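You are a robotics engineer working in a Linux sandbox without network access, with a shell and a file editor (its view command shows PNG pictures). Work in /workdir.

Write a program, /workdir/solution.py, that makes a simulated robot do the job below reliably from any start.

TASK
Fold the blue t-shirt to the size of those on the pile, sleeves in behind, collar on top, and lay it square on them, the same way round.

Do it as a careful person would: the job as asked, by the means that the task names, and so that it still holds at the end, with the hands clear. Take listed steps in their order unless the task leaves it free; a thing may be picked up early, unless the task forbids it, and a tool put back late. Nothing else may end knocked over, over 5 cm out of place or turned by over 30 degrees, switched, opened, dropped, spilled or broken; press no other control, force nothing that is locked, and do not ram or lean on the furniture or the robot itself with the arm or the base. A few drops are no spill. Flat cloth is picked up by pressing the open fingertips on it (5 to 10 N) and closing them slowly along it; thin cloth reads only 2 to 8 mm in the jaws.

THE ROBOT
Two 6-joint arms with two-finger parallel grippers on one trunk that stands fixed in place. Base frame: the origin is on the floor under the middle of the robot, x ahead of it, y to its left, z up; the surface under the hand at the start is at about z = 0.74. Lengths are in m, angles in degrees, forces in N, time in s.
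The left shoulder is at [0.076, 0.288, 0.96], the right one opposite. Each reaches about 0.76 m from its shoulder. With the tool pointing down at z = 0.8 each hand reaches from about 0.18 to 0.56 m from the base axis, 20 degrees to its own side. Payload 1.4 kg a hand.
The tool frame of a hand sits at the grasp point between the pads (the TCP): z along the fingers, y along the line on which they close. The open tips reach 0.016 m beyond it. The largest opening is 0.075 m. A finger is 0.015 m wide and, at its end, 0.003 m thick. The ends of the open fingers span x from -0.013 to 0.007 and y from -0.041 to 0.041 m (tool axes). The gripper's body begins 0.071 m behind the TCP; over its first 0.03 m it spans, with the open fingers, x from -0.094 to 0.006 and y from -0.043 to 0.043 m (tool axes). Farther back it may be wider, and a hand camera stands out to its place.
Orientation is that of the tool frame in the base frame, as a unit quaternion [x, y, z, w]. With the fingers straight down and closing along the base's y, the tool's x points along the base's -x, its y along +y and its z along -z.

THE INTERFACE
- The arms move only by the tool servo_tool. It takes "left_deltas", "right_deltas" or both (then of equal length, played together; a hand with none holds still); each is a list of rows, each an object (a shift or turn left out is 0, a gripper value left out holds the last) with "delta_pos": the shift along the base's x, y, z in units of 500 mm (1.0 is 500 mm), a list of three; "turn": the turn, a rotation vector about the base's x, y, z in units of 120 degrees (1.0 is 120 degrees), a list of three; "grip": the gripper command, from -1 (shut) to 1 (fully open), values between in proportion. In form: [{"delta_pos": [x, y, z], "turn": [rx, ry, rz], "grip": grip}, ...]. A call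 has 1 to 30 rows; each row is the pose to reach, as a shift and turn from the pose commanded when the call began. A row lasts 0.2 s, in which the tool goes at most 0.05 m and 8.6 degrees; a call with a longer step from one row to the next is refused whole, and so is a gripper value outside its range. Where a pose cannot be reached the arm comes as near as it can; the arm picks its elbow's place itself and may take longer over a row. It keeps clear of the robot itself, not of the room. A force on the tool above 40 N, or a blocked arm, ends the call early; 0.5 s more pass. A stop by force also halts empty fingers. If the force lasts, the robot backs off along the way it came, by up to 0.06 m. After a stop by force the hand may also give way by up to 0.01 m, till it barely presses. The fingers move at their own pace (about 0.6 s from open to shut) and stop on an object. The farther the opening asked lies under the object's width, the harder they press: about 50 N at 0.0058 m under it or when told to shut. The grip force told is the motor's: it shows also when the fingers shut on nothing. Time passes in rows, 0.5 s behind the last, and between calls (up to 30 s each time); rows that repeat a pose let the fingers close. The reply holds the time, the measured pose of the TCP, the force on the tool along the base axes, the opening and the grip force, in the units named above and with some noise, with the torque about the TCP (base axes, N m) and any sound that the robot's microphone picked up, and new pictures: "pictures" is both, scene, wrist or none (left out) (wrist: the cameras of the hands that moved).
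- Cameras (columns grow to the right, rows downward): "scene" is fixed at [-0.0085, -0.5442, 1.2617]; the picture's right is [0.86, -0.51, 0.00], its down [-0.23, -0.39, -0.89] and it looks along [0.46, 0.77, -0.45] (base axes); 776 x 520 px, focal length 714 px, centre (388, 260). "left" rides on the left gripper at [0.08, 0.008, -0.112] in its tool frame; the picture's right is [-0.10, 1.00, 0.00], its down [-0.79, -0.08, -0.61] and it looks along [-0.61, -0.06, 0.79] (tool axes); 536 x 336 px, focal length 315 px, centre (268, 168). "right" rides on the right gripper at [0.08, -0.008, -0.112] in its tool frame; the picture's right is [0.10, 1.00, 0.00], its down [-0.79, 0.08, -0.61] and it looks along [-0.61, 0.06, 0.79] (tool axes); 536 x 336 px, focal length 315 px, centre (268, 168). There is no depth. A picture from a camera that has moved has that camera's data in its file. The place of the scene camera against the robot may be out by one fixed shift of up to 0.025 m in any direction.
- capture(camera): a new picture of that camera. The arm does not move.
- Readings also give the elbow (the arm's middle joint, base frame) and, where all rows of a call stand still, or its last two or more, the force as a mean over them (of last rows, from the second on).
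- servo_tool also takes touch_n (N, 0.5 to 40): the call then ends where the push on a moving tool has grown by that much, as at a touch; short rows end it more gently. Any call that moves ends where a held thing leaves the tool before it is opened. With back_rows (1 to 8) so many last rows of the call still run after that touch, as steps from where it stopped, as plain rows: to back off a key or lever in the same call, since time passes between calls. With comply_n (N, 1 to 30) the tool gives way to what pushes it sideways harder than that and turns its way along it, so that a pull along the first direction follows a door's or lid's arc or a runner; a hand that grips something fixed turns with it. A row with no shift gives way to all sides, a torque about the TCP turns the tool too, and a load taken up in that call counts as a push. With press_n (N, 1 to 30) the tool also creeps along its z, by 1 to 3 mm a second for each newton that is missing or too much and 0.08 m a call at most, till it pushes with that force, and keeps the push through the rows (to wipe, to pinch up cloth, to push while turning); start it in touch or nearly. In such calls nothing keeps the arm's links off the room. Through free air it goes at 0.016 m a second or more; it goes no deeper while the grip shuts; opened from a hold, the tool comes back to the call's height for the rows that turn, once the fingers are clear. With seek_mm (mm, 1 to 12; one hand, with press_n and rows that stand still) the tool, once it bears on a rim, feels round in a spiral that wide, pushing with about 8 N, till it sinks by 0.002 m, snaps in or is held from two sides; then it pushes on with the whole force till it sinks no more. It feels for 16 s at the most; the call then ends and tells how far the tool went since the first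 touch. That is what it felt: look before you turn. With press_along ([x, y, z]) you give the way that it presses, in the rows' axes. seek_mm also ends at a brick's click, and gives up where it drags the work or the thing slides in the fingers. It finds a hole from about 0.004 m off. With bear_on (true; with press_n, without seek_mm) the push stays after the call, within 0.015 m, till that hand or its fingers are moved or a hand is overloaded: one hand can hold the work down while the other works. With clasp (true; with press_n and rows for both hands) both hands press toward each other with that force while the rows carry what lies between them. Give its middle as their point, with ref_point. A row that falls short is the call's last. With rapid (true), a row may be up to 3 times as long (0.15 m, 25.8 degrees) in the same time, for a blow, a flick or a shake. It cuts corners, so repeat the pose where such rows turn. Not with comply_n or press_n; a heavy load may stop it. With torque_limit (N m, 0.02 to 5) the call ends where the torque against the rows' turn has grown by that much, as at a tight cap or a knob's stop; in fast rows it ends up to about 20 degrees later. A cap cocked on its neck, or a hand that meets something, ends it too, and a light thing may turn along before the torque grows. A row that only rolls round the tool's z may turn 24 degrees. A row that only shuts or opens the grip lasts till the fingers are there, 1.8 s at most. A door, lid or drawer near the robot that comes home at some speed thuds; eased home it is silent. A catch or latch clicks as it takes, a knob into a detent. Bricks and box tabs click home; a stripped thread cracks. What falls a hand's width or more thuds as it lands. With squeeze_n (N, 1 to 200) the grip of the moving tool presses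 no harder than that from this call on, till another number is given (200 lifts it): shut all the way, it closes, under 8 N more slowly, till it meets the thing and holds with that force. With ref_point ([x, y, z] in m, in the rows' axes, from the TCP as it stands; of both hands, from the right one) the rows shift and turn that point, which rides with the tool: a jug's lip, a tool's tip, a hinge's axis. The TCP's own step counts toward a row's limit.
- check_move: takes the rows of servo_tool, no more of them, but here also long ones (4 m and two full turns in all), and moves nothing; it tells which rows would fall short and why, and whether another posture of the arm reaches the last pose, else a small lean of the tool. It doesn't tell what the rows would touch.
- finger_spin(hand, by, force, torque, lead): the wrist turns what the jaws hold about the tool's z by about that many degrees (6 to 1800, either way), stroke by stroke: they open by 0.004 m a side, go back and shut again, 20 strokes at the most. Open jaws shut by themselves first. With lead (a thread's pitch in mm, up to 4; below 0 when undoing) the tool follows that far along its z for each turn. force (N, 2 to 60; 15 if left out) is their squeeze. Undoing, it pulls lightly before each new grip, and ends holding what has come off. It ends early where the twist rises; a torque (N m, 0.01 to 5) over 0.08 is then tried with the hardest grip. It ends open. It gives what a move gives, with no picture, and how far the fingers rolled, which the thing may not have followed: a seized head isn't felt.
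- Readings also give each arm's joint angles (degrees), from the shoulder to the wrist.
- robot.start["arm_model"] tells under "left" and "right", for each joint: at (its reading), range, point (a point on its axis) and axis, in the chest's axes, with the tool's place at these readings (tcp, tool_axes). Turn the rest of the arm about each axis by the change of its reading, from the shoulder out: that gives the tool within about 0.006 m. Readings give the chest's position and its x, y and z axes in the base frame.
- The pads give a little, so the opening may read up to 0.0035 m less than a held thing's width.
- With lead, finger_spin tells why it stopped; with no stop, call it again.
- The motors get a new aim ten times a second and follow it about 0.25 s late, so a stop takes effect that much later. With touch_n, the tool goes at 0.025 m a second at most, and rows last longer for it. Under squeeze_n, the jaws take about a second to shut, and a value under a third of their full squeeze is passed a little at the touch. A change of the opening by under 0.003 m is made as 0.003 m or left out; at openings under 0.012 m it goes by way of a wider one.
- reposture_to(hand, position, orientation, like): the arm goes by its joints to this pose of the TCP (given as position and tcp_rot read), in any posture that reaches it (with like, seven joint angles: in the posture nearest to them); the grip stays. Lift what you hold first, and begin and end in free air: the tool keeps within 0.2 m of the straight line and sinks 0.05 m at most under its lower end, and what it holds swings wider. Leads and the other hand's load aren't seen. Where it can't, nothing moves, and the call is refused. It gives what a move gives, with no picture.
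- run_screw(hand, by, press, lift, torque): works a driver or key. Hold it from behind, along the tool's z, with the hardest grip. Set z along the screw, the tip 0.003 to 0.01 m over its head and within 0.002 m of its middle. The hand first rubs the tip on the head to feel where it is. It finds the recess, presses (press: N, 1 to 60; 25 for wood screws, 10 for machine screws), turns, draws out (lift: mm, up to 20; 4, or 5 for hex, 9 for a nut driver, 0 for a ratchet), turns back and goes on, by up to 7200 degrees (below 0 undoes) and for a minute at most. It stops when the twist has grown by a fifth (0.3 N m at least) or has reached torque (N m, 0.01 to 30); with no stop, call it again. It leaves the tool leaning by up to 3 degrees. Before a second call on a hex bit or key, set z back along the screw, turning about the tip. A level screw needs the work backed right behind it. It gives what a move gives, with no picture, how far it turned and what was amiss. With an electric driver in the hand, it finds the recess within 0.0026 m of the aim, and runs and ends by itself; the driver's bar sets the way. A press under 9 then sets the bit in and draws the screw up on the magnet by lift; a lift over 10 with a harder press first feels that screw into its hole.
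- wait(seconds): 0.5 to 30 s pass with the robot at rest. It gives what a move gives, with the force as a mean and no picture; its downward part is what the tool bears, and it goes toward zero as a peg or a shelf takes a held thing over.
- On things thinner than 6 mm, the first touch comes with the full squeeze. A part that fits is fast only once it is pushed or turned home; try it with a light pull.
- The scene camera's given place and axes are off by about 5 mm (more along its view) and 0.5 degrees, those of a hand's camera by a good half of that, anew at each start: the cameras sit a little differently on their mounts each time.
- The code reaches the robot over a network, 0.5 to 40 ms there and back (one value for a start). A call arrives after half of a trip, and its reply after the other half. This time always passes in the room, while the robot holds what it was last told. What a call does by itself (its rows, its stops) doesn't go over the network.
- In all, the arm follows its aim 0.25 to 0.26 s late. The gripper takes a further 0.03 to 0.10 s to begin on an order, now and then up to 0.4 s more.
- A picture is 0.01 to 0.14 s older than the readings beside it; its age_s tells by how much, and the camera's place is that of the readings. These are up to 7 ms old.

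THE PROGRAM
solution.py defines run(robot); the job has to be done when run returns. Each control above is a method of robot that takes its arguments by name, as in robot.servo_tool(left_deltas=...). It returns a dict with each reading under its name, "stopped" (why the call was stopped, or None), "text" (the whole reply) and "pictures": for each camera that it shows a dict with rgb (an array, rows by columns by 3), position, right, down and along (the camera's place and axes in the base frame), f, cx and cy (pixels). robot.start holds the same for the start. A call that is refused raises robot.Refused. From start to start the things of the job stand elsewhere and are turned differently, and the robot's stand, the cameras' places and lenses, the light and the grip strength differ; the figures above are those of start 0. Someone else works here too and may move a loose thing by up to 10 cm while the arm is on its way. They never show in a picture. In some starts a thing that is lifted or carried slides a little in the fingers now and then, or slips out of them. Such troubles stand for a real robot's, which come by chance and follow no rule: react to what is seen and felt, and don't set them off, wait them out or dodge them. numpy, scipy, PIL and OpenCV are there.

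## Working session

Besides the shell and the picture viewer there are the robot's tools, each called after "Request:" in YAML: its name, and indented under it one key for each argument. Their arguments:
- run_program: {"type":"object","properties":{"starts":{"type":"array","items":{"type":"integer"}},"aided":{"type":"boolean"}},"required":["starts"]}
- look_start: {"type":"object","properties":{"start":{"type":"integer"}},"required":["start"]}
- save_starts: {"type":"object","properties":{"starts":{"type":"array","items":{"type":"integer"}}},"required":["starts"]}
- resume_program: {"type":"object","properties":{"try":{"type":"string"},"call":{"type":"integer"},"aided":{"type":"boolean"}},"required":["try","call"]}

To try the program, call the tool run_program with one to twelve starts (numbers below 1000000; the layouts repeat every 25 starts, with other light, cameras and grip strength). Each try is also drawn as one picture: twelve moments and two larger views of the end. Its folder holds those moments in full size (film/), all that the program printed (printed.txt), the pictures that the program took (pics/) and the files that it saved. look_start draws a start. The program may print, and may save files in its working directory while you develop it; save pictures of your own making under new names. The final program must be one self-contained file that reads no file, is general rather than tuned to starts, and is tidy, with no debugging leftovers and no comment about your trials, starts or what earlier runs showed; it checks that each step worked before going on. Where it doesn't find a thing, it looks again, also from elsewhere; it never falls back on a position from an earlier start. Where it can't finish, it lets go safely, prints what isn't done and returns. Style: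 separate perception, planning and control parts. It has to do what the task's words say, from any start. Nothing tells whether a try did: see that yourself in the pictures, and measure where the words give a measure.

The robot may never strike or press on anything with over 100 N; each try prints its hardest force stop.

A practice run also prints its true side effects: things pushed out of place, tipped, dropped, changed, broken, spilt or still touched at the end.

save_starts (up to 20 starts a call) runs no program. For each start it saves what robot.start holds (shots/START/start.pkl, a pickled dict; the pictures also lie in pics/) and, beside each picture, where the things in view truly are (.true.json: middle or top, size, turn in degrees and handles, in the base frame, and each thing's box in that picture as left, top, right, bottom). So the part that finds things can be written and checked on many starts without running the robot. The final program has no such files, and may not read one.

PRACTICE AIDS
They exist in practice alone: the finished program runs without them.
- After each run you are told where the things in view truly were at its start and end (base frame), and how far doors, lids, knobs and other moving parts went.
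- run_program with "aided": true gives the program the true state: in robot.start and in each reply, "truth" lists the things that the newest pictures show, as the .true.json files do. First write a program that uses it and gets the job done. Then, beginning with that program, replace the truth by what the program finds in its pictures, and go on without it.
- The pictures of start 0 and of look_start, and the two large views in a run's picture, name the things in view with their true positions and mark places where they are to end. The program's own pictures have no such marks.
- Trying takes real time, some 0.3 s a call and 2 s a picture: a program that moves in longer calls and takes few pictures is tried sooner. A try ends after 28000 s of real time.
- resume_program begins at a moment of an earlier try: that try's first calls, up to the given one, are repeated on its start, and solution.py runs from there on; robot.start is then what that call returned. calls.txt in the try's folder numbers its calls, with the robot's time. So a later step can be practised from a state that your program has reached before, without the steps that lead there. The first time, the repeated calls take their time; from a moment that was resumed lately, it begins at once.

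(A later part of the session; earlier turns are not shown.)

View /workdir/runs/067_start223/film.png

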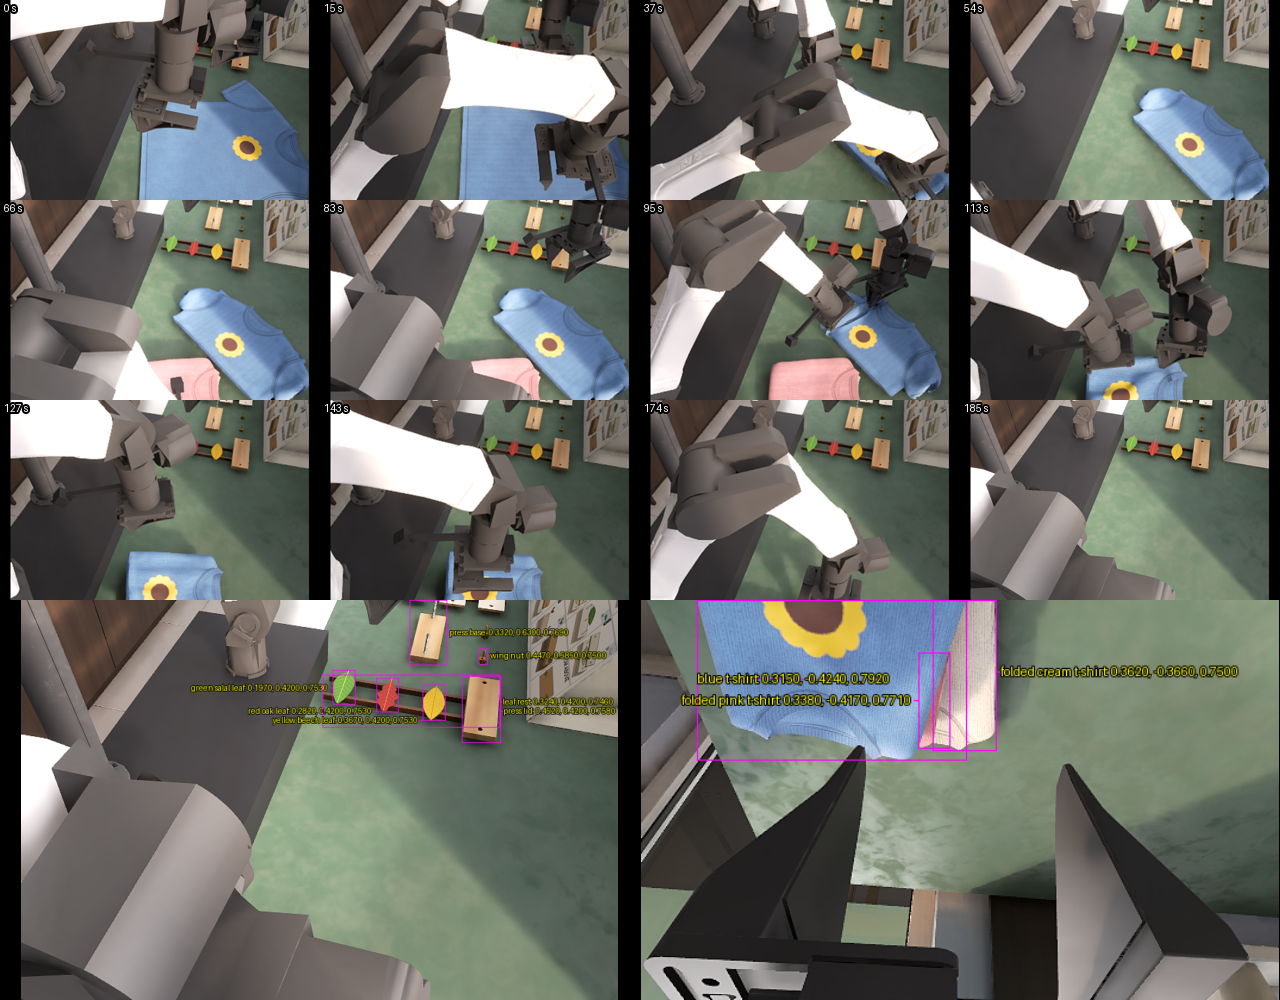

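```bash
cd /workdir; wc -l src/*; cat build.sh; cat src/a_geometry.py; cat src/c_planning.py
```

```text
  142 src/a_geometry.py
  314 src/b_perception.py
  275 src/c_planning.py
  205 src/d_control.py
  244 src/e_job.py
    1 src/y_vars.py
   68 src/z_hook.py
 1249 total
#!/bin/sh
cd /workdir
if [ "$1" = final ]; then cat src/[a-e]_*.py > solution.py; else cat src/[a-e]_*.py src/y_vars.py src/z_hook.py > solution.py; fi
python -c "import solution"
"""Fold the blue t-shirt and lay it on the pile.

The shirt is folded by hanging it from a fold line and laying it down again, first across
(hem half behind), then lengthwise (sleeves behind). The second lay is made straight onto the
pile. Both hands are needed for it, so the pile is slid to where both reach, and back afterwards.

Parts: geometry, perception, planning, control, job. Lengths are in m, angles in degrees.
"""
import re
from typing import NamedTuple

import cv2
import numpy as np
from scipy.linalg import block_diag
from scipy.ndimage import gaussian_filter1d, map_coordinates, minimum_filter1d
from scipy.spatial.transform import Rotation


class Unfinished(Exception):
    """The job cannot go on; the message says why."""


# ======================================================================================
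# Geometry
# ======================================================================================

HANDS = ("left", "right")
TABLE = 0.74
UP = np.array([0.0, 0.0, 1.0])
TIP = 0.016                                   # from the TCP to the fingertips
WIDE_OPEN = 0.075
SHOULDER = {"left": np.array([0.06, 0.3, 0.96]), "right": np.array([0.06, -0.3, 0.96])}
UPPER_ARM, FOREARM, WRIST_LINK = 0.264, 0.2523, 0.0738
WRIST_TO_TIP = np.array([0.0435, 0.0, 0.1827])    # tool axes
TIP_TO_CAMERA = np.array([0.08, 0.0, -0.128])
ELBOW_BEND = 13.77                            # the forearm's crank at a reading of zero


def heading(angle):
    return np.array([np.cos(np.radians(angle)), np.sin(np.radians(angle))])


def bearing(direction):
    return float(np.degrees(np.arctan2(direction[1], direction[0])))


def turn(vector):
    return Rotation.from_rotvec(vector, degrees=True).as_matrix()


def turn_between(a, b):
    return Rotation.from_matrix(b @ a.T).as_rotvec(degrees=True)


class Frame(NamedTuple):
    """Where a garment lies: u runs towards its collar, v to the left of that."""
    x: float
    y: float
    angle: float

    @property
    def xy(self):
        return np.array([self.x, self.y])

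    @property
    def axes(self):
        return np.array([heading(self.angle), heading(self.angle + 90)])

    def world(self, points):
        return self.xy + np.asarray(points) @ self.axes

    def local(self, points):
        return (np.asarray(points) - self.xy) @ self.axes.T

    def shifted(self, u, v=0.0):
        return Frame(*self.world((u, v)), self.angle)

    def distance(self, other, span=0.15):
        """How far a point within `span` of the origin moves between the two frames."""
        return np.linalg.norm(self.xy - other.xy) + span * np.radians(abs(self.angle - other.angle))


class Pose(NamedTuple):
    """A hand: the point between its fingertips and the tool's axes as columns."""
    tip: np.ndarray
    rot: np.ndarray

    def moved(self, shift, rotation=(0, 0, 0)):
        return Pose(self.tip + shift, turn(rotation) @ self.rot)

    def towards(self, other, distance, angle):
        shift, rotation = other.tip - self.tip, turn_between(self.rot, other.rot)
        return self.moved(shift * distance / max(np.linalg.norm(shift), distance, 1e-9),
                          rotation * angle / max(np.linalg.norm(rotation), angle, 1e-9))


def hand_pose(xy, height, yaw, tilt=(0, 0)):
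    """Fingers down, camera looking along `yaw`, tips swung out by the level vector `tilt`."""
    rot = turn([tilt[1], -tilt[0], 0]) @ turn([0, 0, yaw]) @ np.diag([-1.0, 1.0, -1.0])
    return Pose(np.array([xy[0], xy[1], TABLE + height]), rot)


def read_pose(reading, hand):
    rot = Rotation.from_quat(reading[hand + "_tcp_rot"]).as_matrix()
    return Pose(np.array(reading[hand + "_position"]) + TIP * rot[:, 2], rot)


class Posture:
    """The joints of an arm at a pose: their angles, axes and lever on the fingertips."""

    def __init__(self, hand, pose):
        base, along = SHOULDER[hand], pose.rot[:, 2]
        wrist = pose.tip - pose.rot @ WRIST_TO_TIP
        azimuth = bearing(wrist - base)
        out, self.side = np.append(heading(azimuth), 0), np.append(heading(azimuth + 90), 0)
        pitch = np.arctan2(along @ out, along[2]) % (2 * np.pi)
        link = np.sin(pitch) * out + np.cos(pitch) * UP
        shoulder, knuckle = base + 0.02 * out, wrist - WRIST_LINK * link
        span = knuckle - shoulder
        self.stretch = np.linalg.norm(span)
        self.camera_room = np.linalg.norm(pose.tip + pose.rot @ TIP_TO_CAMERA - shoulder)
        bend = np.arccos(np.clip((self.stretch ** 2 - UPPER_ARM ** 2 - FOREARM ** 2)
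                                 / (2 * UPPER_ARM * FOREARM), -1, 1))
        lift = (np.arctan2(span @ out, span[2])
                - np.arctan2(FOREARM * np.sin(bend), UPPER_ARM + FOREARM * np.cos(bend)))
        elbow = shoulder + UPPER_ARM * (np.sin(lift) * out + np.cos(lift) * UP)
        swing = np.cross(link, self.side)
        self.elbow = np.degrees(bend) + ELBOW_BEND
        self.wrist = np.degrees(pitch - lift) - self.elbow
        self.roll = bearing([-swing @ pose.rot[:, 0], swing @ pose.rot[:, 1]])
        self.axes = np.array([UP, self.side, self.side, self.side, swing, along])
        self.levers = np.cross(self.axes, pose.tip - [base, shoulder, elbow, knuckle, wrist, wrist])

    @property
    def reachable(self):
        return self.stretch < 0.497 and self.camera_room > 0.09 and self.wrist < 83 and self.elbow < 170

    def effect(self, changes):
        """Shift and turn of the fingertips for small changes of the joint angles."""
        return np.radians(changes) @ self.levers, changes @ self.axes


# ======================================================================================
# Planning
# ======================================================================================
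# A move is a dict {hand: Pose}; a path is a list of moves.

REST = {"left": hand_pose((0.27, 0.32), 0.24, -10, (10, 0)),
        "right": hand_pose((0.27, -0.32), 0.24, 0, (10, 0))}
MOST_ROLL, MOST_LEAN = 108, 70

HALF_FOLD_AT = 0.218              # from the hem
HALF_FOLD_GRIP = 0.143            # to either side of the middle
RELEASE_DRAG = 0.025              # how far the half-folded shirt follows the fingers as they leave
SIDE_FOLD_AT = 0.095              # to the left of the middle
SIDE_FOLD_GRIP = (0.02, -0.008)   # beyond the first fold, and beyond the collar's middle
# The hands' way over the pile: u of their middle; then v, height, the right hand's rise and its lean.
S_LAY_AT = -0.012
S_LAY = [(0.095, 0.345, 0.03, 15), (0.085, 0.31, 0.03, 15), (0.005, 0.225, 0.03, 15), (-0.1, 0.195, 0.03, 15),
         (-0.118, 0.155, 0.03, 15), (0.003, 0.098, 0, 15), (0.037, 0.045, 0, 10), (0.062, 0.026, 0, 5)]
LIP_DEPTH = {"left": 0.025, "right": 0.02}        # the layers are thicker at the near end
# Where both folds cross, and where the sleeves overlap: u, v, height, yaw and opening.
SMOOTHING = [(-0.095, -0.06, 0.012, -90, 0.02), (-0.018, 0.008, 0.008, -60, 0.015)]
STATION = Frame(0.33, -0.14, 15)  # where both hands reach the pile best
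MOST_SLANT = 23                   # of the pile's course
PUSH_HEIGHT, PUSH_LEAN = 0.011, 9  # the fingertips lead, and bear on the lowest shirt of the pile
PUSH_AT, PUSH_REACH = 0.004, PILE_WIDTH / 2 + 0.004
PUSH_GAP = {1: 0.025, -1: 0.04}   # on the way back the folded shirt may overhang the pile


def raised(move, height):
    return {hand: pose.moved(UP * height) for hand, pose in move.items()}


def step_count(a, b, step, angle_step=7):
    return max(1, *(int(np.ceil(max(np.linalg.norm(a[hand].tip - b[hand].tip) / step,
                                    np.linalg.norm(turn_between(a[hand].rot, b[hand].rot)) / angle_step)))
                    for hand in b))


def line(a, b, step, angle_step=7):
    """The straight path from one move to the next, without the first."""
    count = step_count(a, b, step, angle_step)
    return [{hand: a[hand].moved((b[hand].tip - a[hand].tip) * share, turn_between(a[hand].rot, b[hand].rot) * share)
             for hand in b} for share in np.arange(1, count + 1) / count]


def between(hand, a, b, share):
    """A pose on the way between two others, with the wrist's roll changing evenly, clear of its stops."""
    axis = np.cross(a.rot[:, 2], b.rot[:, 2])
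    pose = a.moved(share * (b.tip - a.tip), share * np.degrees(axis))
    roll = np.interp(share, (0, 1), [Posture(hand, end).roll for end in (a, b)])
    for _ in range(3):
        pose = pose.moved(0, (roll - Posture(hand, pose).roll) * pose.rot[:, 2])
    return pose


def reachable(hand, pose, calibration):
    return Posture(hand, pose).reachable and Posture(hand, calibration.reading(hand, pose)).reachable


def within_reach(hand, poses, calibration):
    """The same fingertip path, with the hand gradually leaning and rolling where the arm needs it."""
    def ramped(needs):
        index = np.arange(len(needs))
        return (np.asarray(needs) - 3 * np.abs(index[:, None] - index)).max(1)

    def leaning(pose, angle):
        return pose.moved(0, -angle * Posture(hand, pose).side)

    def least_lean(pose):
        options = sorted(range(-20, MOST_LEAN, 2), key=abs)
        too_far = Posture(hand, pose).stretch > 0.45
        return next((a for a in options if reachable(hand, leaning(pose, a), calibration)), MOST_LEAN * too_far)

    leans = np.array([least_lean(p) for p in poses])
    poses = [leaning(p, a) for p, a in zip(poses, ramped(leans.clip(0)) - ramped((-leans).clip(0)))]
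    rolls = np.array([Posture(hand, calibration.reading(hand, p)).roll for p in poses])
    way = np.sign(rolls[np.abs(rolls).argmax()])
    excess = ramped(np.maximum(way * rolls - MOST_ROLL, 0))
    return [p.moved(0, -way * a * p.rot[:, 2]) for p, a in zip(poses, excess)]


def stance(hand, xy, yaw, calibration, least):
    """The smallest change of yaw, and then the smallest pitch, that lets a hand press at a place."""
    for change in sorted(range(-40, 41, 5), key=abs):
        for pitch in range(least, 46):
            tilt = pitch * heading(yaw + change)
            if all(reachable(hand, hand_pose(xy, h, yaw + change, tilt), calibration) for h in (-0.02, 0.03)):
                return change, pitch
    raise Unfinished(f"the {hand} hand cannot reach the t-shirt")


def viewpoint(hand, xy, height=0.42, ray=36):
    """A pose that shows a place between the open fingers, from as nearly overhead as can be."""
    target = np.array([*xy, TABLE])
    azimuth = bearing(target - SHOULDER[hand])
    cos, sin = heading(ray)
    for back in np.arange(0, 0.45, 0.03):
        for lower in (0, 0.03, 0.06):
            eye = target + (height - lower) * UP - back * np.append(heading(azimuth), 0)
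            sight = (target - eye) / np.linalg.norm(target - eye)
            for across in (90, 75, 60, 45, 30):
                closing = np.append(heading(azimuth + 90 + (across if hand == "right" else -across)), 0)
                closing = closing - sight * (closing @ sight)
                closing /= np.linalg.norm(closing)
                behind = np.cross(closing, sight)
                rot = np.column_stack([cos * behind - sin * sight, closing, sin * behind + cos * sight])
                pose = Pose(eye - rot @ TIP_TO_CAMERA, rot)
                posture = Posture(hand, pose)
                if posture.reachable and abs(posture.roll) < MOST_ROLL:
                    return pose
    return REST[hand]


class Hold(NamedTuple):
    """Both hands on one fold line, which runs along `angle` from the right hand to the left.

    Yaws count from that line; a pitch swings the tips along the hand's yaw, a lean to the
    right of the line. `rise` is how much higher the right hand is than the left.
    """
    x: float
    y: float
    angle: float
    height: float
    span: float
    left_yaw: float
    right_yaw: float
    left_pitch: float
    right_pitch: float
    left_lean: float = 0.0
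    right_lean: float = 0.0
    rise: float = 0.0

    def move(self):
        move = {}
        for hand, side, yaw, pitch, lean in (("left", 1, self.left_yaw, self.left_pitch, self.left_lean),
                                             ("right", -1, self.right_yaw, self.right_pitch, self.right_lean)):
            xy = (self.x, self.y) + side * self.span / 2 * heading(self.angle)
            tilt = pitch * heading(self.angle + yaw) + lean * heading(self.angle - 90)
            move[hand] = hand_pose(xy, self.height - side * self.rise / 2, self.angle + yaw, tilt)
        return move


def through(holds, step):
    """The path through a row of holds, without the first; the hands keep their distance."""
    path = []
    for a, b in zip(holds, holds[1:]):
        count = step_count(a.move(), b.move(), step)
        path += [Hold(*values).move() for values in np.linspace(a, b, count + 1)[1:]]
    return path


def half_fold_grip(shirt, calibration):
    """The hands on the flat shirt's waist line, facing each other."""
    left, right = shirt.world([(HALF_FOLD_AT, HALF_FOLD_GRIP), (HALF_FOLD_AT, -HALF_FOLD_GRIP)])
    left_yaw, left_pitch = stance("left", left, shirt.angle - 90, calibration, 10)
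    right_yaw, right_pitch = stance("right", right, shirt.angle + 90, calibration, 10)
    return Hold(*(left + right) / 2, shirt.angle + 90, 0, 2 * HALF_FOLD_GRIP,
                left_yaw - 180, right_yaw, left_pitch, right_pitch)


def half_fold_paths(grip, target):
    """Hang the shirt from its waist, then draw it down so that it trails out, face up, at the target."""
    span = grip.span + 0.006

    def over(u, height, lean):
        return Hold(*target.world((u, 0)), target.angle + 90, height, span, -180, -10, 10, 12, lean, lean)

    top = over(0.21, 0.24, 20)
    carry = [grip, grip._replace(height=0.05, span=span - 0.002),
             grip._replace(height=0.24, span=span, left_lean=10, right_lean=10), top]
    lay = [top, over(0.19, 0.19, 25), over(0.10, 0.10, 25), over(0.04, 0.045, 20), over(0, 0.022, 10)]
    return through(carry, 0.03), through(lay, 0.025)


def side_fold_grip(halved, collar, calibration):
    """The hands one behind the other on the line where the left sleeve is to turn under."""
    near = halved.world((SIDE_FOLD_GRIP[0], SIDE_FOLD_AT))
    far = halved.world(halved.local(collar.xy) + (SIDE_FOLD_GRIP[1], SIDE_FOLD_AT))
    angle = bearing(far - near)
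    left_yaw, left_pitch = stance("left", far, angle - 10, calibration, 5)
    right_yaw, right_pitch = stance("right", near, angle, calibration, 28)
    return Hold(*(near + far) / 2, angle, 0.003, np.linalg.norm(far - near),
                left_yaw - 10, right_yaw, left_pitch, right_pitch)


def side_fold_paths(grip, pile):
    """Hang the shirt over the pile and lay it in an S: out to the right, and back over itself.

    The long right flap goes down first, is drawn straight and ends up underneath; the short
    left one hangs inside the second stroke, so both sleeves are behind the front panel.
    """
    span = grip.span + 0.004

    def over(v, height, rise, lean):
        xy = pile.world((S_LAY_AT + rise / 6, v))         # a raised near end swings the cloth back
        return Hold(*xy, pile.angle, PILE_HEIGHT + height, span, -20, 0, 5, 8, 20, -lean, rise)

    lay = [over(*point) for point in S_LAY]
    carry = [grip, grip._replace(height=0.05),
             grip._replace(height=0.36, span=span, left_lean=10, right_lean=-10), lay[0]]
    return through(carry, 0.03), through(lay, 0.02)


def plough_moves(end, direction):
    """Draw the fingers out of a fold along the table, smoothing its edge down as they go."""
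    return [{hand: Pose(np.append(pose.tip[:2] + out * direction, TABLE + height), pose.rot)
             for hand, pose in end.items()} for out, height in ((0.02, 0.018), (0.035, 0.009), (0.05, 0.009))]


def lip_moves(end, direction):
    """Where the fingers rise out of a fold, and where they then press the lip that it leaves."""
    return ({hand: pose.moved(np.append(0.005 * direction, 0.04)) for hand, pose in end.items()},
            {hand: pose.moved(np.append(0.016 * direction, -LIP_DEPTH[hand])) for hand, pose in end.items()})


def smoothing_moves(pile):
    """Where the right hand presses the folded shirt flat, each with the opening of its fingers."""
    return [({"right": hand_pose(pile.world((u, v)), PILE_HEIGHT + height, pile.angle + yaw)}, opening)
            for u, v, height, yaw, opening in SMOOTHING]


def pile_hover(hand, pile):
    """A hand a little above the pile, much as it will stand to lay the shirt, with the pile in its view."""
    u, v, yaw, pitch = {"left": (-0.04, 0.06, -35, 5), "right": (-0.085, 0, 0, -6)}[hand]
    return {hand: hand_pose(pile.world((u, v)), 0.15, pile.angle + yaw, pitch * heading(pile.angle + yaw))}


def half_fold_place(pile):
    """Where to lay the half-folded shirt: aslant, in the free part of the table beside the pile."""
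    return Frame(0.42, np.clip(0.0, pile.y + 0.31, pile.y + 0.485), 50)


def within_slant(pile, goal):
    """The place nearest to a goal that the pile can be pushed to from its side."""
    leeway = abs(goal.y - pile.y) * np.tan(np.radians(MOST_SLANT))
    return goal._replace(x=np.clip(goal.x, pile.x - leeway, pile.x + leeway))


def pile_station(pile, halved):
    """Where to slide the pile to: as near to the left arm as the half-folded shirt allows."""
    corners = mirrored([(0, 0.165), (0.03, 0.205), (0.125, 0.23), (0.19, 0.137)])
    rim = halved.world(np.vstack(np.linspace(corners, np.roll(corners, -1, 0), 30)))
    for y in np.arange(STATION.y, pile.y, -0.004):
        station = within_slant(pile, STATION._replace(y=y))
        gaps = [np.abs(Frame(*frame).local(rim)) - (0.09, PILE_WIDTH / 2) for frame in np.linspace(pile, station, 12)]
        if np.max(gaps, axis=2).min() > 0.01:
            return station
    return pile


def pusher(pile, way, gap, height=PUSH_HEIGHT):
    """The right hand's open fingertips beside the pile, to push it to the left (way 1) or right (-1)."""
    xy = pile.world((PUSH_AT, -way * (PUSH_REACH + gap)))
    return {"right": hand_pose(xy, height, pile.angle - 90 * way, way * PUSH_LEAN * pile.axes[1])}


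def pushed_pile(pose, way):
    """Where the pile lies when the pushing hand is at a pose."""
    return Frame(*pose.tip[:2], bearing(way * pose.rot[:, 1])).shifted(-PUSH_AT, way * PUSH_REACH)


def push_moves(pile, goal, way):
    """The moves that bring the fingers down beside the pile, and those that slide it sideways to a goal.

    The fingers slip along its edge, so the pile has to turn square to its course, and to the goal's angle last.
    """
    def square_to(xy):
        return np.clip(bearing(way * (xy - pile.xy)) - 90, -MOST_SLANT - 8, MOST_SLANT + 8)

    goal, length = within_slant(pile, goal), abs(goal.y - pile.y)
    bend = goal.xy - way * min(0.1, length / 2) * heading((square_to(goal.xy) + goal.angle) / 2 + 90)
    aslant = pile._replace(angle=square_to(bend))
    course = [pile, aslant.shifted(0, way * min(0.02, length / 4)), Frame(*bend, aslant.angle), goal]
    return ([pusher(pile, way, PUSH_GAP[way], height) for height in (0.12, 0.03, PUSH_HEIGHT)],
            [pusher(frame, way, 0) for frame in course])
```

```bash
cd /workdir; cat src/d_control.py
```

```text
# ======================================================================================
# Control
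# ======================================================================================

class Arms:
    """Moves the hands through true poses, allowing for the calibration and the soft joints."""
    STIFFNESS = np.array([80, 72, 80, 20, 30, 30.0])      # N m per radian
    EMPTY = 0.001                                         # a smaller opening has no cloth in it
    SHORT_ROW = re.compile(r"(\w+) hand out of reach.*?row (\d+).*?short by ([\d.]+) m and ([\d.]+)")

    def __init__(self, robot, calibration):
        self.robot, self.calibration, self.reading = robot, calibration, robot.start
        self.sent = {hand: read_pose(robot.start, hand) for hand in HANDS}

    # ---- state

    def aim(self, hands=HANDS):
        return {hand: self.calibration.truly(hand, self.sent[hand]) for hand in hands}

    def where(self, hand):
        return self.calibration.truly(hand, read_pose(self.reading, hand))

    def distance(self, move):
        return max(np.linalg.norm(self.where(hand).tip - pose.tip) for hand, pose in move.items())

    def gap(self, hand):
        return self.reading[hand + "_finger_gap"]

    def holds(self, hand):
        return self.EMPTY < self.gap(hand) < 0.015

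    def push_down(self, hand):
        return self.reading.get(hand + "_mean force", self.reading[hand + "_wrist_force"])[2]

    def view(self, hand):
        return View({**self.reading, "pictures": self.robot.capture(camera=hand)["pictures"]}, hand)

    # ---- calls

    def _commands(self, path, ease):
        """The poses to command so that the fingertips truly follow the path."""
        columns = {}
        for hand in path[0]:
            poses = [move[hand] for move in path]
            poses = within_reach(hand, poses, self.calibration) if ease else poses
            columns[hand] = [self.calibration.reading(hand, pose) for pose in poses]
        commands, last = [], self.sent
        for poses in zip(*columns.values()):
            move = dict(zip(columns, poses))
            commands += line(last, move, 0.045, 8)
            last = move
        return commands

    def _call(self, commands, openings=()):
        """One call of servo_tool; gives how many of its rows are behind the hands, 0 if they are held up."""
        rows = {}
        for hand in commands[0]:
            start = self.sent[hand]
            rows[hand + "_deltas"] = [
                {"delta_pos": ((pose.tip - start.tip - TIP * (pose.rot - start.rot)[:, 2]) / 0.5).tolist(),
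                 "turn": (turn_between(start.rot, pose.rot) / 120).tolist()}
                for pose in (move[hand] for move in commands)]
            for row, opening in zip(rows[hand + "_deltas"], openings):
                row["grip"] = 2 * float(opening) / WIDE_OPEN - 1
        self.reading = self.robot.servo_tool(**rows)
        if self.reading["stopped"]:
            self.sent.update({hand: read_pose(self.reading, hand) for hand in commands[0]})
            return 0
        short = self.SHORT_ROW.findall(self.reading["text"])      # such a row is the call's last
        done = min([int(row) for _, row, _, _ in short] + [len(commands)])
        self.sent.update(commands[done - 1])
        for hand, _, distance, angle in short:
            self.sent[hand] = self.sent[hand].towards(read_pose(self.reading, hand), float(distance), float(angle))
        return done if all(float(distance) < 0.03 for _, _, distance, _ in short) else 0

    def _resync(self, hands):
        """In free air a hand stands where it was sent; where it doesn't, the robot has changed its aim."""
        for hand in hands:
            pose, sent = read_pose(self.reading, hand), self.sent[hand]
            if np.linalg.norm(pose.tip - sent.tip) > 0.012 or np.linalg.norm(turn_between(pose.rot, sent.rot)) > 4:
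                self.sent[hand] = pose

    def follow(self, path, opening=None, settle=0, ease=True):
        """Run along a path; tells whether it got to the end."""
        commands = self._commands(path, ease)
        commands += commands[-1:] * settle
        openings = [] if opening is None else [opening] * 30
        while commands:
            lead = line(self.sent, commands[0], 0.046, 8.2)
            done = self._call((lead + commands[1:])[:30], openings)
            if not done:
                return False
            commands = commands[max(1, done + 1 - len(lead)):]
        return True

    def go(self, *moves, step=0.04, **options):
        """Straight through the given moves; tells whether it got to the end."""
        path, last = [], self.aim()
        for move in moves:
            path += line(last, move, step)
            last = move
        return self.follow(path, **options)

    def grip(self, hands, opening):
        self._call([{hand: self.sent[hand] for hand in hands}], [opening])

    # ---- with empty hands

    def fly(self, move):
        """Through free air, above everything on the table; tells whether the open hands arrived."""
        def above(poses):
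            return {hand: pose.moved(UP * max(0, TABLE + 0.16 - pose.tip[2])) for hand, pose in poses.items()}

        for _ in range(2):
            start, end = above(self.aim(move)), above(move)
            way = [{hand: between(hand, start[hand], end[hand], share) for hand in move} for share in (1 / 3, 2 / 3)]
            self.go(start, *way, end, move, opening=WIDE_OPEN, settle=1)
            self._resync(move)
            if self.distance(move) < 0.015:
                return True
        return False

    def rest(self, *hands):
        for hand in hands:
            if self.distance({hand: REST[hand]}) > 0.03:
                self.fly({hand: REST[hand]})

    def push(self, descent, stroke):
        """Bring the right hand down, along a stroke and clear; gives where the stroke ended, if it began."""
        end = None
        if (self.fly(descent[0]) and self.go(descent[1]) and self.go(descent[2], step=0.01, settle=1)
                and self.where("right").tip[2] < TABLE + 0.027):
            self.go(*stroke, step=0.015, settle=1)
            end = self.where("right")
        back = descent[2]["right"].tip - stroke[0]["right"].tip
        clear = {"right": self.aim()["right"].moved(0.025 * back / np.linalg.norm(back) + 0.01 * UP)}
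        self.go(clear, raised(clear, 0.14))
        return end

    # ---- with cloth

    def _pressing(self, move, forces):
        """The aim beyond a touch at which the soft joints yield so as to press straight down."""
        aim = {}
        for hand, pose in move.items():
            posture = Posture(hand, pose)
            aim[hand] = pose.moved(*posture.effect(-np.degrees(forces[hand] * posture.levers[:, 2] / self.STIFFNESS)))
        return aim

    def pinch(self, move, opening, force):
        """Press the open fingertips on the cloth and close them slowly along it."""
        touch = {hand: p.moved(UP * max(-0.007 * p.rot[2, 0], 0.013 * p.rot[2, 0])) for hand, p in move.items()}
        forces = dict.fromkeys(move, force)
        self.go(raised(touch, 0.02), step=0.03, opening=opening, ease=False)
        self.go(touch, self._pressing(touch, forces), step=0.007, settle=3, ease=False)
        for _ in range(2):
            missing = {hand: force - self.push_down(hand) for hand in move}
            if max(missing.values()) < 1.5:
                break
            forces = {hand: forces[hand] + np.clip(missing[hand], 0, 4) for hand in move}
            self.go(self._pressing(touch, forces), step=0.007, settle=3, ease=False)
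        aim = {hand: self.sent[hand] for hand in move}
        rows = [raised(aim, 0.0003 * (row % 2)) for row in range(7)]      # moving rows keep their pace
        if self._call(rows, np.linspace(opening, 0.008, 8)[1:]) < len(rows):
            self._call(line(self.sent, aim, 0.01))
        self.grip(move, 0.0)

    def carry(self, path, settle):
        """Follow a path with the cloth in both hands; gives the part that is left when one loses it."""
        for _ in range(3):
            arrived = self.follow(path, settle=settle)
            self._resync(HANDS)
            if arrived:
                return []
            path = path[int(np.argmin([self.distance(move) for move in path])):]
            if not all(map(self.holds, HANDS)):
                break
        return path

    def plough(self, stroke):
        """Open a little, follow the stroke and rise clear."""
        self.grip(HANDS, 0.02)
        self.go(*stroke, step=0.012)
        self.go(raised(stroke[-1], 0.06), raised(stroke[-1], 0.16))

    def lift_out(self, move):
        self.grip(HANDS, 0.03)
        self.go(move, step=0.012)

    def pat(self, move, opening):
        """Press lightly on the cloth from above, which sets its folds."""
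        self.go(raised(move, 0.06), opening=opening, settle=2)
        self.go(move, step=0.008, settle=2)
        self.go(raised(move, 0.06), step=0.02)

    def let_go(self):
        """Set down whatever the hands still hold, open them and lift them clear."""
        holding = [hand for hand in HANDS if self.holds(hand)]
        if holding:
            lowest = min(pose.tip[2] for pose in self.aim(holding).values())
            self.go(raised(self.aim(), min(0, TABLE + PILE_HEIGHT + 0.04 - lowest)), step=0.02)
        self.grip(HANDS, 0.03)
        self.go(raised(self.aim(), 0.06), step=0.02)
```

```bash
cd /workdir; cat src/e_job.py; cat src/z_hook.py
```

```text
# ======================================================================================
# Job
# ======================================================================================

class Job:
    LOOKOUTS = [(0.38, -0.42), (0.42, 0.0), (0.4, -0.22), (0.42, 0.2)]
    GLANCES = [(0, 0), (-0.05, -0.04), (0.04, 0.05)]
    TRIES = 3

    def __init__(self, robot):
        self.calibration = Calibration()
        self.arms = Arms(robot, self.calibration)
        self.first_views = [View(robot.start, hand) for hand in HANDS]
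        self.home = self.pile = None        # where the pile belongs, and where it is
        self.laid = False                   # whether the shirt lies on it

    # ---- looking

    def overhead(self, xy):
        hand, other = HANDS if xy[1] > 0.15 else HANDS[::-1]
        self.arms.rest(other)
        self.arms.fly({hand: viewpoint(hand, xy)})
        return self.arms.view(hand)

    def find(self, shape, near=None, wide=True):
        """Look for a shape from overhead: round where it should be, then all over the table."""
        places = [near.world((shape.middle, 0)) + glance for glance in self.GLANCES] if near else []
        for xy in places + (self.LOOKOUTS if wide else []):
            views = [self.overhead(xy)]
            frame = locate(shape, views, self.calibration, near, adjust=shape is FLAT_SHIRT)
            glimpse = not frame and search(shape, views, self.calibration, near)
            if glimpse and np.linalg.norm(glimpse.world((shape.middle, 0)) - xy) > 0.05:
                views = [self.overhead(glimpse.world((shape.middle, 0)))]
                frame = locate(shape, views, self.calibration, glimpse, adjust=shape is FLAT_SHIRT)
            if frame:
                return frame
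        return None

    def need(self, shape, near=None):
        frame = self.find(shape, near)
        if frame is None:
            raise Unfinished(f"{shape.name} was not found")
        return frame

    def approach(self, shape, frame, hover, adjust=False):
        """Bring hands to their hover over a thing, following it till they see it where they expect it."""
        for _ in range(self.TRIES + 1):
            move = hover(frame)
            if not self.arms.fly(move):
                raise Unfinished(f"the way to {shape.name} is blocked")
            seen = locate(shape, [self.arms.view(hand) for hand in move], self.calibration, frame, adjust)
            if seen and seen.distance(frame) < 0.03:
                return seen
            frame = seen or self.need(shape, frame)
        raise Unfinished(f"{shape.name} could not be seen clearly from close by")

    # ---- handling the cloth

    def take(self, move, opening, wanted):
        """Pinch the cloth with both hands; one that catches too few layers tries again, pressing harder."""
        todo = dict(move)
        self.arms.pinch(todo, opening, 7)
        for force in (8, 9):
            todo = {hand: move[hand] for hand in todo if self.arms.gap(hand) < wanted[hand]}
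            if todo:
                self.arms.grip(todo, 0.02)
                self.arms.go(raised(todo, 0.03), step=0.015)
                self.arms.pinch(todo, opening, force)
        return all(map(self.arms.holds, HANDS))

    def fold(self, grip, opening, wanted, carry, lay):
        """Take the cloth, hang it up and lay it down; if it is lost on the way up, put it back."""
        left = self.arms.carry(carry, settle=4) if self.take(grip.move(), opening, wanted) else carry
        if left:
            self.arms.follow(carry[:len(carry) - len(left) + 1][::-1])
            self.arms.let_go()
            return False
        left = self.arms.carry(lay, settle=1)
        if left and not self.arms.follow(left):
            raise Unfinished("the t-shirt could not be laid down")
        return True

    def slide_pile(self, goal):
        """Push the pile from its side towards a goal, and reckon its new place from how far the hand got."""
        way = 1 if goal.y >= self.pile.y else -1
        end = self.arms.push(*push_moves(self.pile, goal, way))
        if end:
            self.pile = pushed_pile(end, way)

    # ---- steps

    def meet_shirt(self, shirt, *levels):
        """Come down over the flat shirt; its known outline calibrates both arms on the way."""
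        for height, span in levels:
            def hover(frame):
                return half_fold_grip(frame, self.calibration)._replace(height=height, span=span).move()

            shirt = self.approach(FLAT_SHIRT, shirt, hover, adjust=True)
        return shirt

    def fold_in_half(self, shirt):
        """Fold the hem half behind the collar half; gives the frame of the half-folded shirt."""
        place = half_fold_place(self.pile)
        for _ in range(self.TRIES):
            shirt = self.meet_shirt(shirt, (0.15, 0.34), (0.05, 2 * HALF_FOLD_GRIP))
            grip = half_fold_grip(shirt, self.calibration)
            if self.fold(grip, 0.06, dict.fromkeys(HANDS, 0.0024), *half_fold_paths(grip, place)):
                self.arms.plough(plough_moves(self.arms.aim(), -place.axes[0]))
                return self.need(HALVED_SHIRT, place.shifted(-RELEASE_DRAG))
            shirt = self.need(FLAT_SHIRT, shirt)
        raise Unfinished("the t-shirt would not stay in the fingers")

    def fetch_pile(self, halved):
        """Slide the pile to where both hands reach it, and measure it there with each."""
        self.arms.rest("left")
        for attempt in range(self.TRIES):
            self.pile = self.approach(PILE, self.pile, lambda frame: pusher(frame, 1, -0.06, 0.15))
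            if attempt == 0:
                self.home = self.pile
            station = pile_station(self.pile, halved)
            self.slide_pile(station)
            self.pile = self.approach(PILE, self.pile, lambda frame: pile_hover("right", frame))
            if self.pile.local(station.xy)[1] < 0.03:
                return
        raise Unfinished("the pile could not be slid within reach of both hands")

    def pile_views(self):
        """Pictures of the pile from close by: the right hand's, with open and shut fingers, then the left's."""
        self.arms.rest("left")
        self.arms.fly(pile_hover("right", self.pile))
        views = [self.arms.view("right")]
        self.arms.grip(["right"], 0.004)
        views.append(self.arms.view("right"))
        self.arms.rest("right")
        self.arms.fly(pile_hover("left", self.pile))
        return views + [self.arms.view("left")]

    def measure_pile(self):
        """Locate the pile with both hands at once, so that they agree on its place."""
        for _ in range(self.TRIES):
            seen = locate(PILE, self.pile_views(), self.calibration, self.pile, adjust=True)
            if seen and seen.distance(self.pile) < 0.04:
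                self.pile = seen
                return
            self.pile = seen or self.need(PILE, self.pile)
        raise Unfinished("the pile could not be seen clearly from close by")

    def meet_halved_shirt(self, halved):
        """Hover over the half-folded shirt: the right hand finds the fold, the left hand the collar."""
        collar = halved.shifted(COLLAR_ON_HALVED)
        for height in (0.07, 0.07, 0.11, 0.07):
            grip = side_fold_grip(halved.shifted(-0.025), collar.shifted(-0.025), self.calibration)
            hover = grip._replace(height=height).move()
            if self.arms.distance({"left": hover["left"]}) > 0.15:
                self.arms.rest("right")
                self.arms.fly(raised({"left": hover["left"]}, 0.16 - height))
            if not self.arms.fly(hover):
                raise Unfinished("the way to the half-folded t-shirt is blocked")
            seen = locate(HALVED_SHIRT, [self.arms.view("right")], self.calibration, halved)
            neck = seen and find_collar([self.arms.view("left")], self.calibration, seen.shifted(COLLAR_ON_HALVED),
                                        HALVED_SHIRT.top)
            if neck and seen.distance(halved) < 0.035:
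                return side_fold_grip(seen, neck, self.calibration)
            halved = seen or self.need(HALVED_SHIRT, halved)
            collar = halved.shifted(COLLAR_ON_HALVED)
        raise Unfinished("the collar of the half-folded t-shirt was not found")

    def smooth(self):
        """Let go of the last fold and pat the shirt flat."""
        out, lip = lip_moves(self.arms.aim(), self.pile.axes[1])
        self.arms.lift_out(out)
        self.arms.pat(lip, 0.009)
        self.arms.go(raised(lip, 0.15))
        self.arms.rest("left")
        for move, opening in smoothing_moves(self.pile):
            self.arms.pat(move, opening)

    def fold_onto_pile(self, halved):
        """Fold both sides behind the front, laying the shirt on the pile as it folds."""
        for _ in range(self.TRIES):
            self.measure_pile()
            grip = self.meet_halved_shirt(halved)
            if self.fold(grip, 0.065, {"left": 0.0036, "right": 0.0026}, *side_fold_paths(grip, self.pile)):
                self.laid = True
                self.smooth()
                return
            halved = self.need(HALVED_SHIRT, halved)
        raise Unfinished("the half-folded t-shirt would not stay in the fingers")

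    def faults(self):
        """What is wrong with the folded shirt on the pile."""
        views = self.pile_views()
        collars = [find_collar([view], self.calibration, self.pile.shifted(COLLAR_ON_PACKET), PACKET_HEIGHT)
                   for view in views[::2]]
        edges = overhang(views, self.calibration, self.pile)
        faults = []
        if not any(abs(self.pile.local(collar.world(NECK))[1]) < 0.025 for collar in collars if collar):
            faults.append("the collar does not show in the middle on top")
        if edges is None or np.abs(edges).max() > 0.025 or np.abs(edges[::2] + edges[1::2]).max() > 0.025:
            faults.append("the folded t-shirt does not match the pile's edges")
        return faults

    def spot_pile(self):
        """Where the pile is now; once the shirt hides it, the shirt shows its place."""
        for glance in self.GLANCES if self.laid else ():
            packet = search(PACKET, [self.overhead(self.pile.xy + glance)], self.calibration, self.pile)
            if packet:
                return packet
        return self.need(PILE, self.pile)

    def return_pile(self):
        """Slide the pile back to where it stood."""
        for _ in range(self.TRIES):
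            if abs(self.pile.y - self.home.y) > 0.03:
                self.arms.rest("left")
                self.slide_pile(self.home)
                self.pile = self.spot_pile()
        if np.linalg.norm(self.pile.xy - self.home.xy) > 0.05:
            raise Unfinished("the pile is not back in its place")

    def fold_shirt(self):
        shirt = locate(FLAT_SHIRT, self.first_views, Calibration(), adjust=True) or self.need(FLAT_SHIRT)
        shirt = self.meet_shirt(shirt, (0.24, 0.42))
        self.pile = self.need(PILE)
        halved = self.fold_in_half(shirt)
        self.fetch_pile(halved)
        self.fold_onto_pile(halved)
        return self.faults()


def run(robot):
    job, undone = Job(robot), []
    try:
        undone += job.fold_shirt()
    except (Unfinished, robot.Refused) as reason:
        undone.append(f"the t-shirt is not folded on the pile: {reason}")
        job.arms.let_go()
    try:
        if job.home:
            job.return_pile()
    except (Unfinished, robot.Refused) as reason:
        undone.append(str(reason))
    job.arms.rest("right", "left")
    print("Not done: " + "; ".join(undone) if undone else "Done: the t-shirt lies folded on the pile.")


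# ---- development hook
import os, sys, time, pickle, traceback
np.set_printoptions(suppress=True, linewidth=200, precision=1)
def log(*a):
    with open('log.txt', 'a') as f: print(*a, file=f)
TRUTH = {}; REC = []; T0 = time.time()
def note(reading):
    for o in reading.get('truth') or []:
        for k in ('blue', 'pink', 'cream'):
            if k in o['name']: TRUTH[k] = o
_call = Arms._call
def call(s, commands, openings=()):
    ok = _call(s, commands, openings); L = s.reading; s.n = getattr(s, 'n', 0) + 1
    names = [f.name for f in traceback.extract_stack()[:-1] if f.name not in ('follow', 'go', '<module>', 'run', '<genexpr>', '<listcomp>', '_run_code', '_run_module_as_main')][-3:]
    t = '#%d t=%.0f %s' % (s.n, L['time_s'], '.'.join(names))
    for h in commands[0]:
        p = read_pose(L, h); t += ' | %s %s e%s %.1fd Fz %.1f gap %.4f %.0fN' % (h[0], (s.where(h).tip * 1000 - (0, 0, 740)).round(), ((p.tip - s.sent[h].tip) * 1000).round(), np.linalg.norm(turn_between(p.rot, s.sent[h].rot)), s.push_down(h), s.gap(h), L[h + '_grasp_force'])
    log(' '.join(t.split()))
    for l in L['text'].split('\n'):
        if not l.startswith(('left_', 'right_', 'chest', 'time_s', 'left joints allow', 'right joints allow', 'pictures', 'stops so')): log('  >>', l)
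    return ok
Arms._call = call
_view = Arms.view
def view(s, hand):
    L = s.robot.capture(camera=hand); note(L); L = {**s.reading, 'pictures': L['pictures']}; v = View(L, hand); v.index = len(REC)
    REC.append(dict(hand=hand, reading=L, mean=s.calibration.mean.copy(), cov=s.calibration.covariance.copy(), truth=dict(TRUTH), by=[f.name for f in traceback.extract_stack()[-5:-1]])); return v
Arms.view = view
_fit = fit; FITS = []
def fit(*a):
    g = _fit(*a); FITS.append(g); return g
_locate = locate
def locate(shape, views, calibration, near=None, adjust=False):
    FITS.clear(); f = _locate(shape, views, calibration, near, adjust); t = ''
    if not FITS: log('LOC', shape.name, [getattr(v, 'index', -1) for v in views], 'NOTHING'); return f
    g = max(FITS, key=lambda s: s.support)
    if shape is FLAT_SHIRT and 'blue' in TRUTH:
        c = np.array(TRUTH['blue']['own_corners'])[:, :2]; hem = (c[0] + c[1]) / 2; T = Frame(*hem, bearing(TRUTH['blue']['neck'][:2] - hem))
        t = 'err %s %.1f' % (T.local(g.frame.world((.22, 0))) * 1000 - (220, 0), g.frame.angle - T.angle)
    if shape is PILE and 'pink' in TRUTH: t = 'err %s %.1f' % ((g.frame.xy - TRUTH['pink']['centre'][:2]) * 1000, g.frame.angle - TRUTH['pink']['yaw'] - 90)
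    if shape is HALVED_SHIRT and 'blue' in TRUTH: t = 'neck %s' % (g.frame.local(TRUTH['blue']['neck'][:2]) * 1000)
    log('LOC', shape.name, [getattr(v, 'index', -1) for v in views], 'ok' if f else 'NONE', '(%.3f %.3f %.1f)' % g.frame, 'sup %.2f spread %.1f' % (g.support, g.spread * 1000), t)
    if adjust and f: log('   cal', *[x for h in HANDS for x in (calibration.of(h)[:6], calibration.of(h)[6:9] * 1000, calibration.of(h)[12:] * 1000)])
    return f
_collar = find_collar
def find_collar(views, calibration, near, height):
    c = _collar(views, calibration, near, height)
    log('COL', [v.index for v in views], *([near.local(c.xy) * 1000, c.angle - near.angle] if c else ['NONE']), *(['neck', c.local(TRUTH['blue']['neck'][:2]) * 1000] if c and 'blue' in TRUTH else [])); return c
_overhang = overhang
def overhang(views, calibration, pile):
    o = _overhang(views, calibration, pile); log('OVER', [v.index for v in views], None if o is None else o * 1000, 'pile', '(%.4f %.4f %.1f)' % pile, 'true', TRUTH.get('pink', {}).get('centre')); return o
_search = search
def search(shape, views, calibration, near=None):
    f = _search(shape, views, calibration, near)
    if shape is PACKET: log('PACKET', [v.index for v in views], f and '(%.4f %.4f %.1f)' % f, 'true', TRUTH.get('pink', {}).get('centre'))
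    return f
_run = run
def run(robot):
    st = int(os.getcwd().split('start')[-1].split('_')[0]); note(robot.start)
    if st in VARS: log('VAR', VARS[st])
    for k, x in VARS.get(st, {}).items():
        globals()[k] = x
    try:
        if robot.start['time_s'] > 1: exec(open('/workdir/dev/exp.py').read(), globals()); experiment(robot)
        else: _run(robot)
    except Exception: log(traceback.format_exc()); print('EXC')
    pickle.dump(REC, open('rec.pkl', 'wb')); log('wall %.0f' % (time.time() - T0))
```

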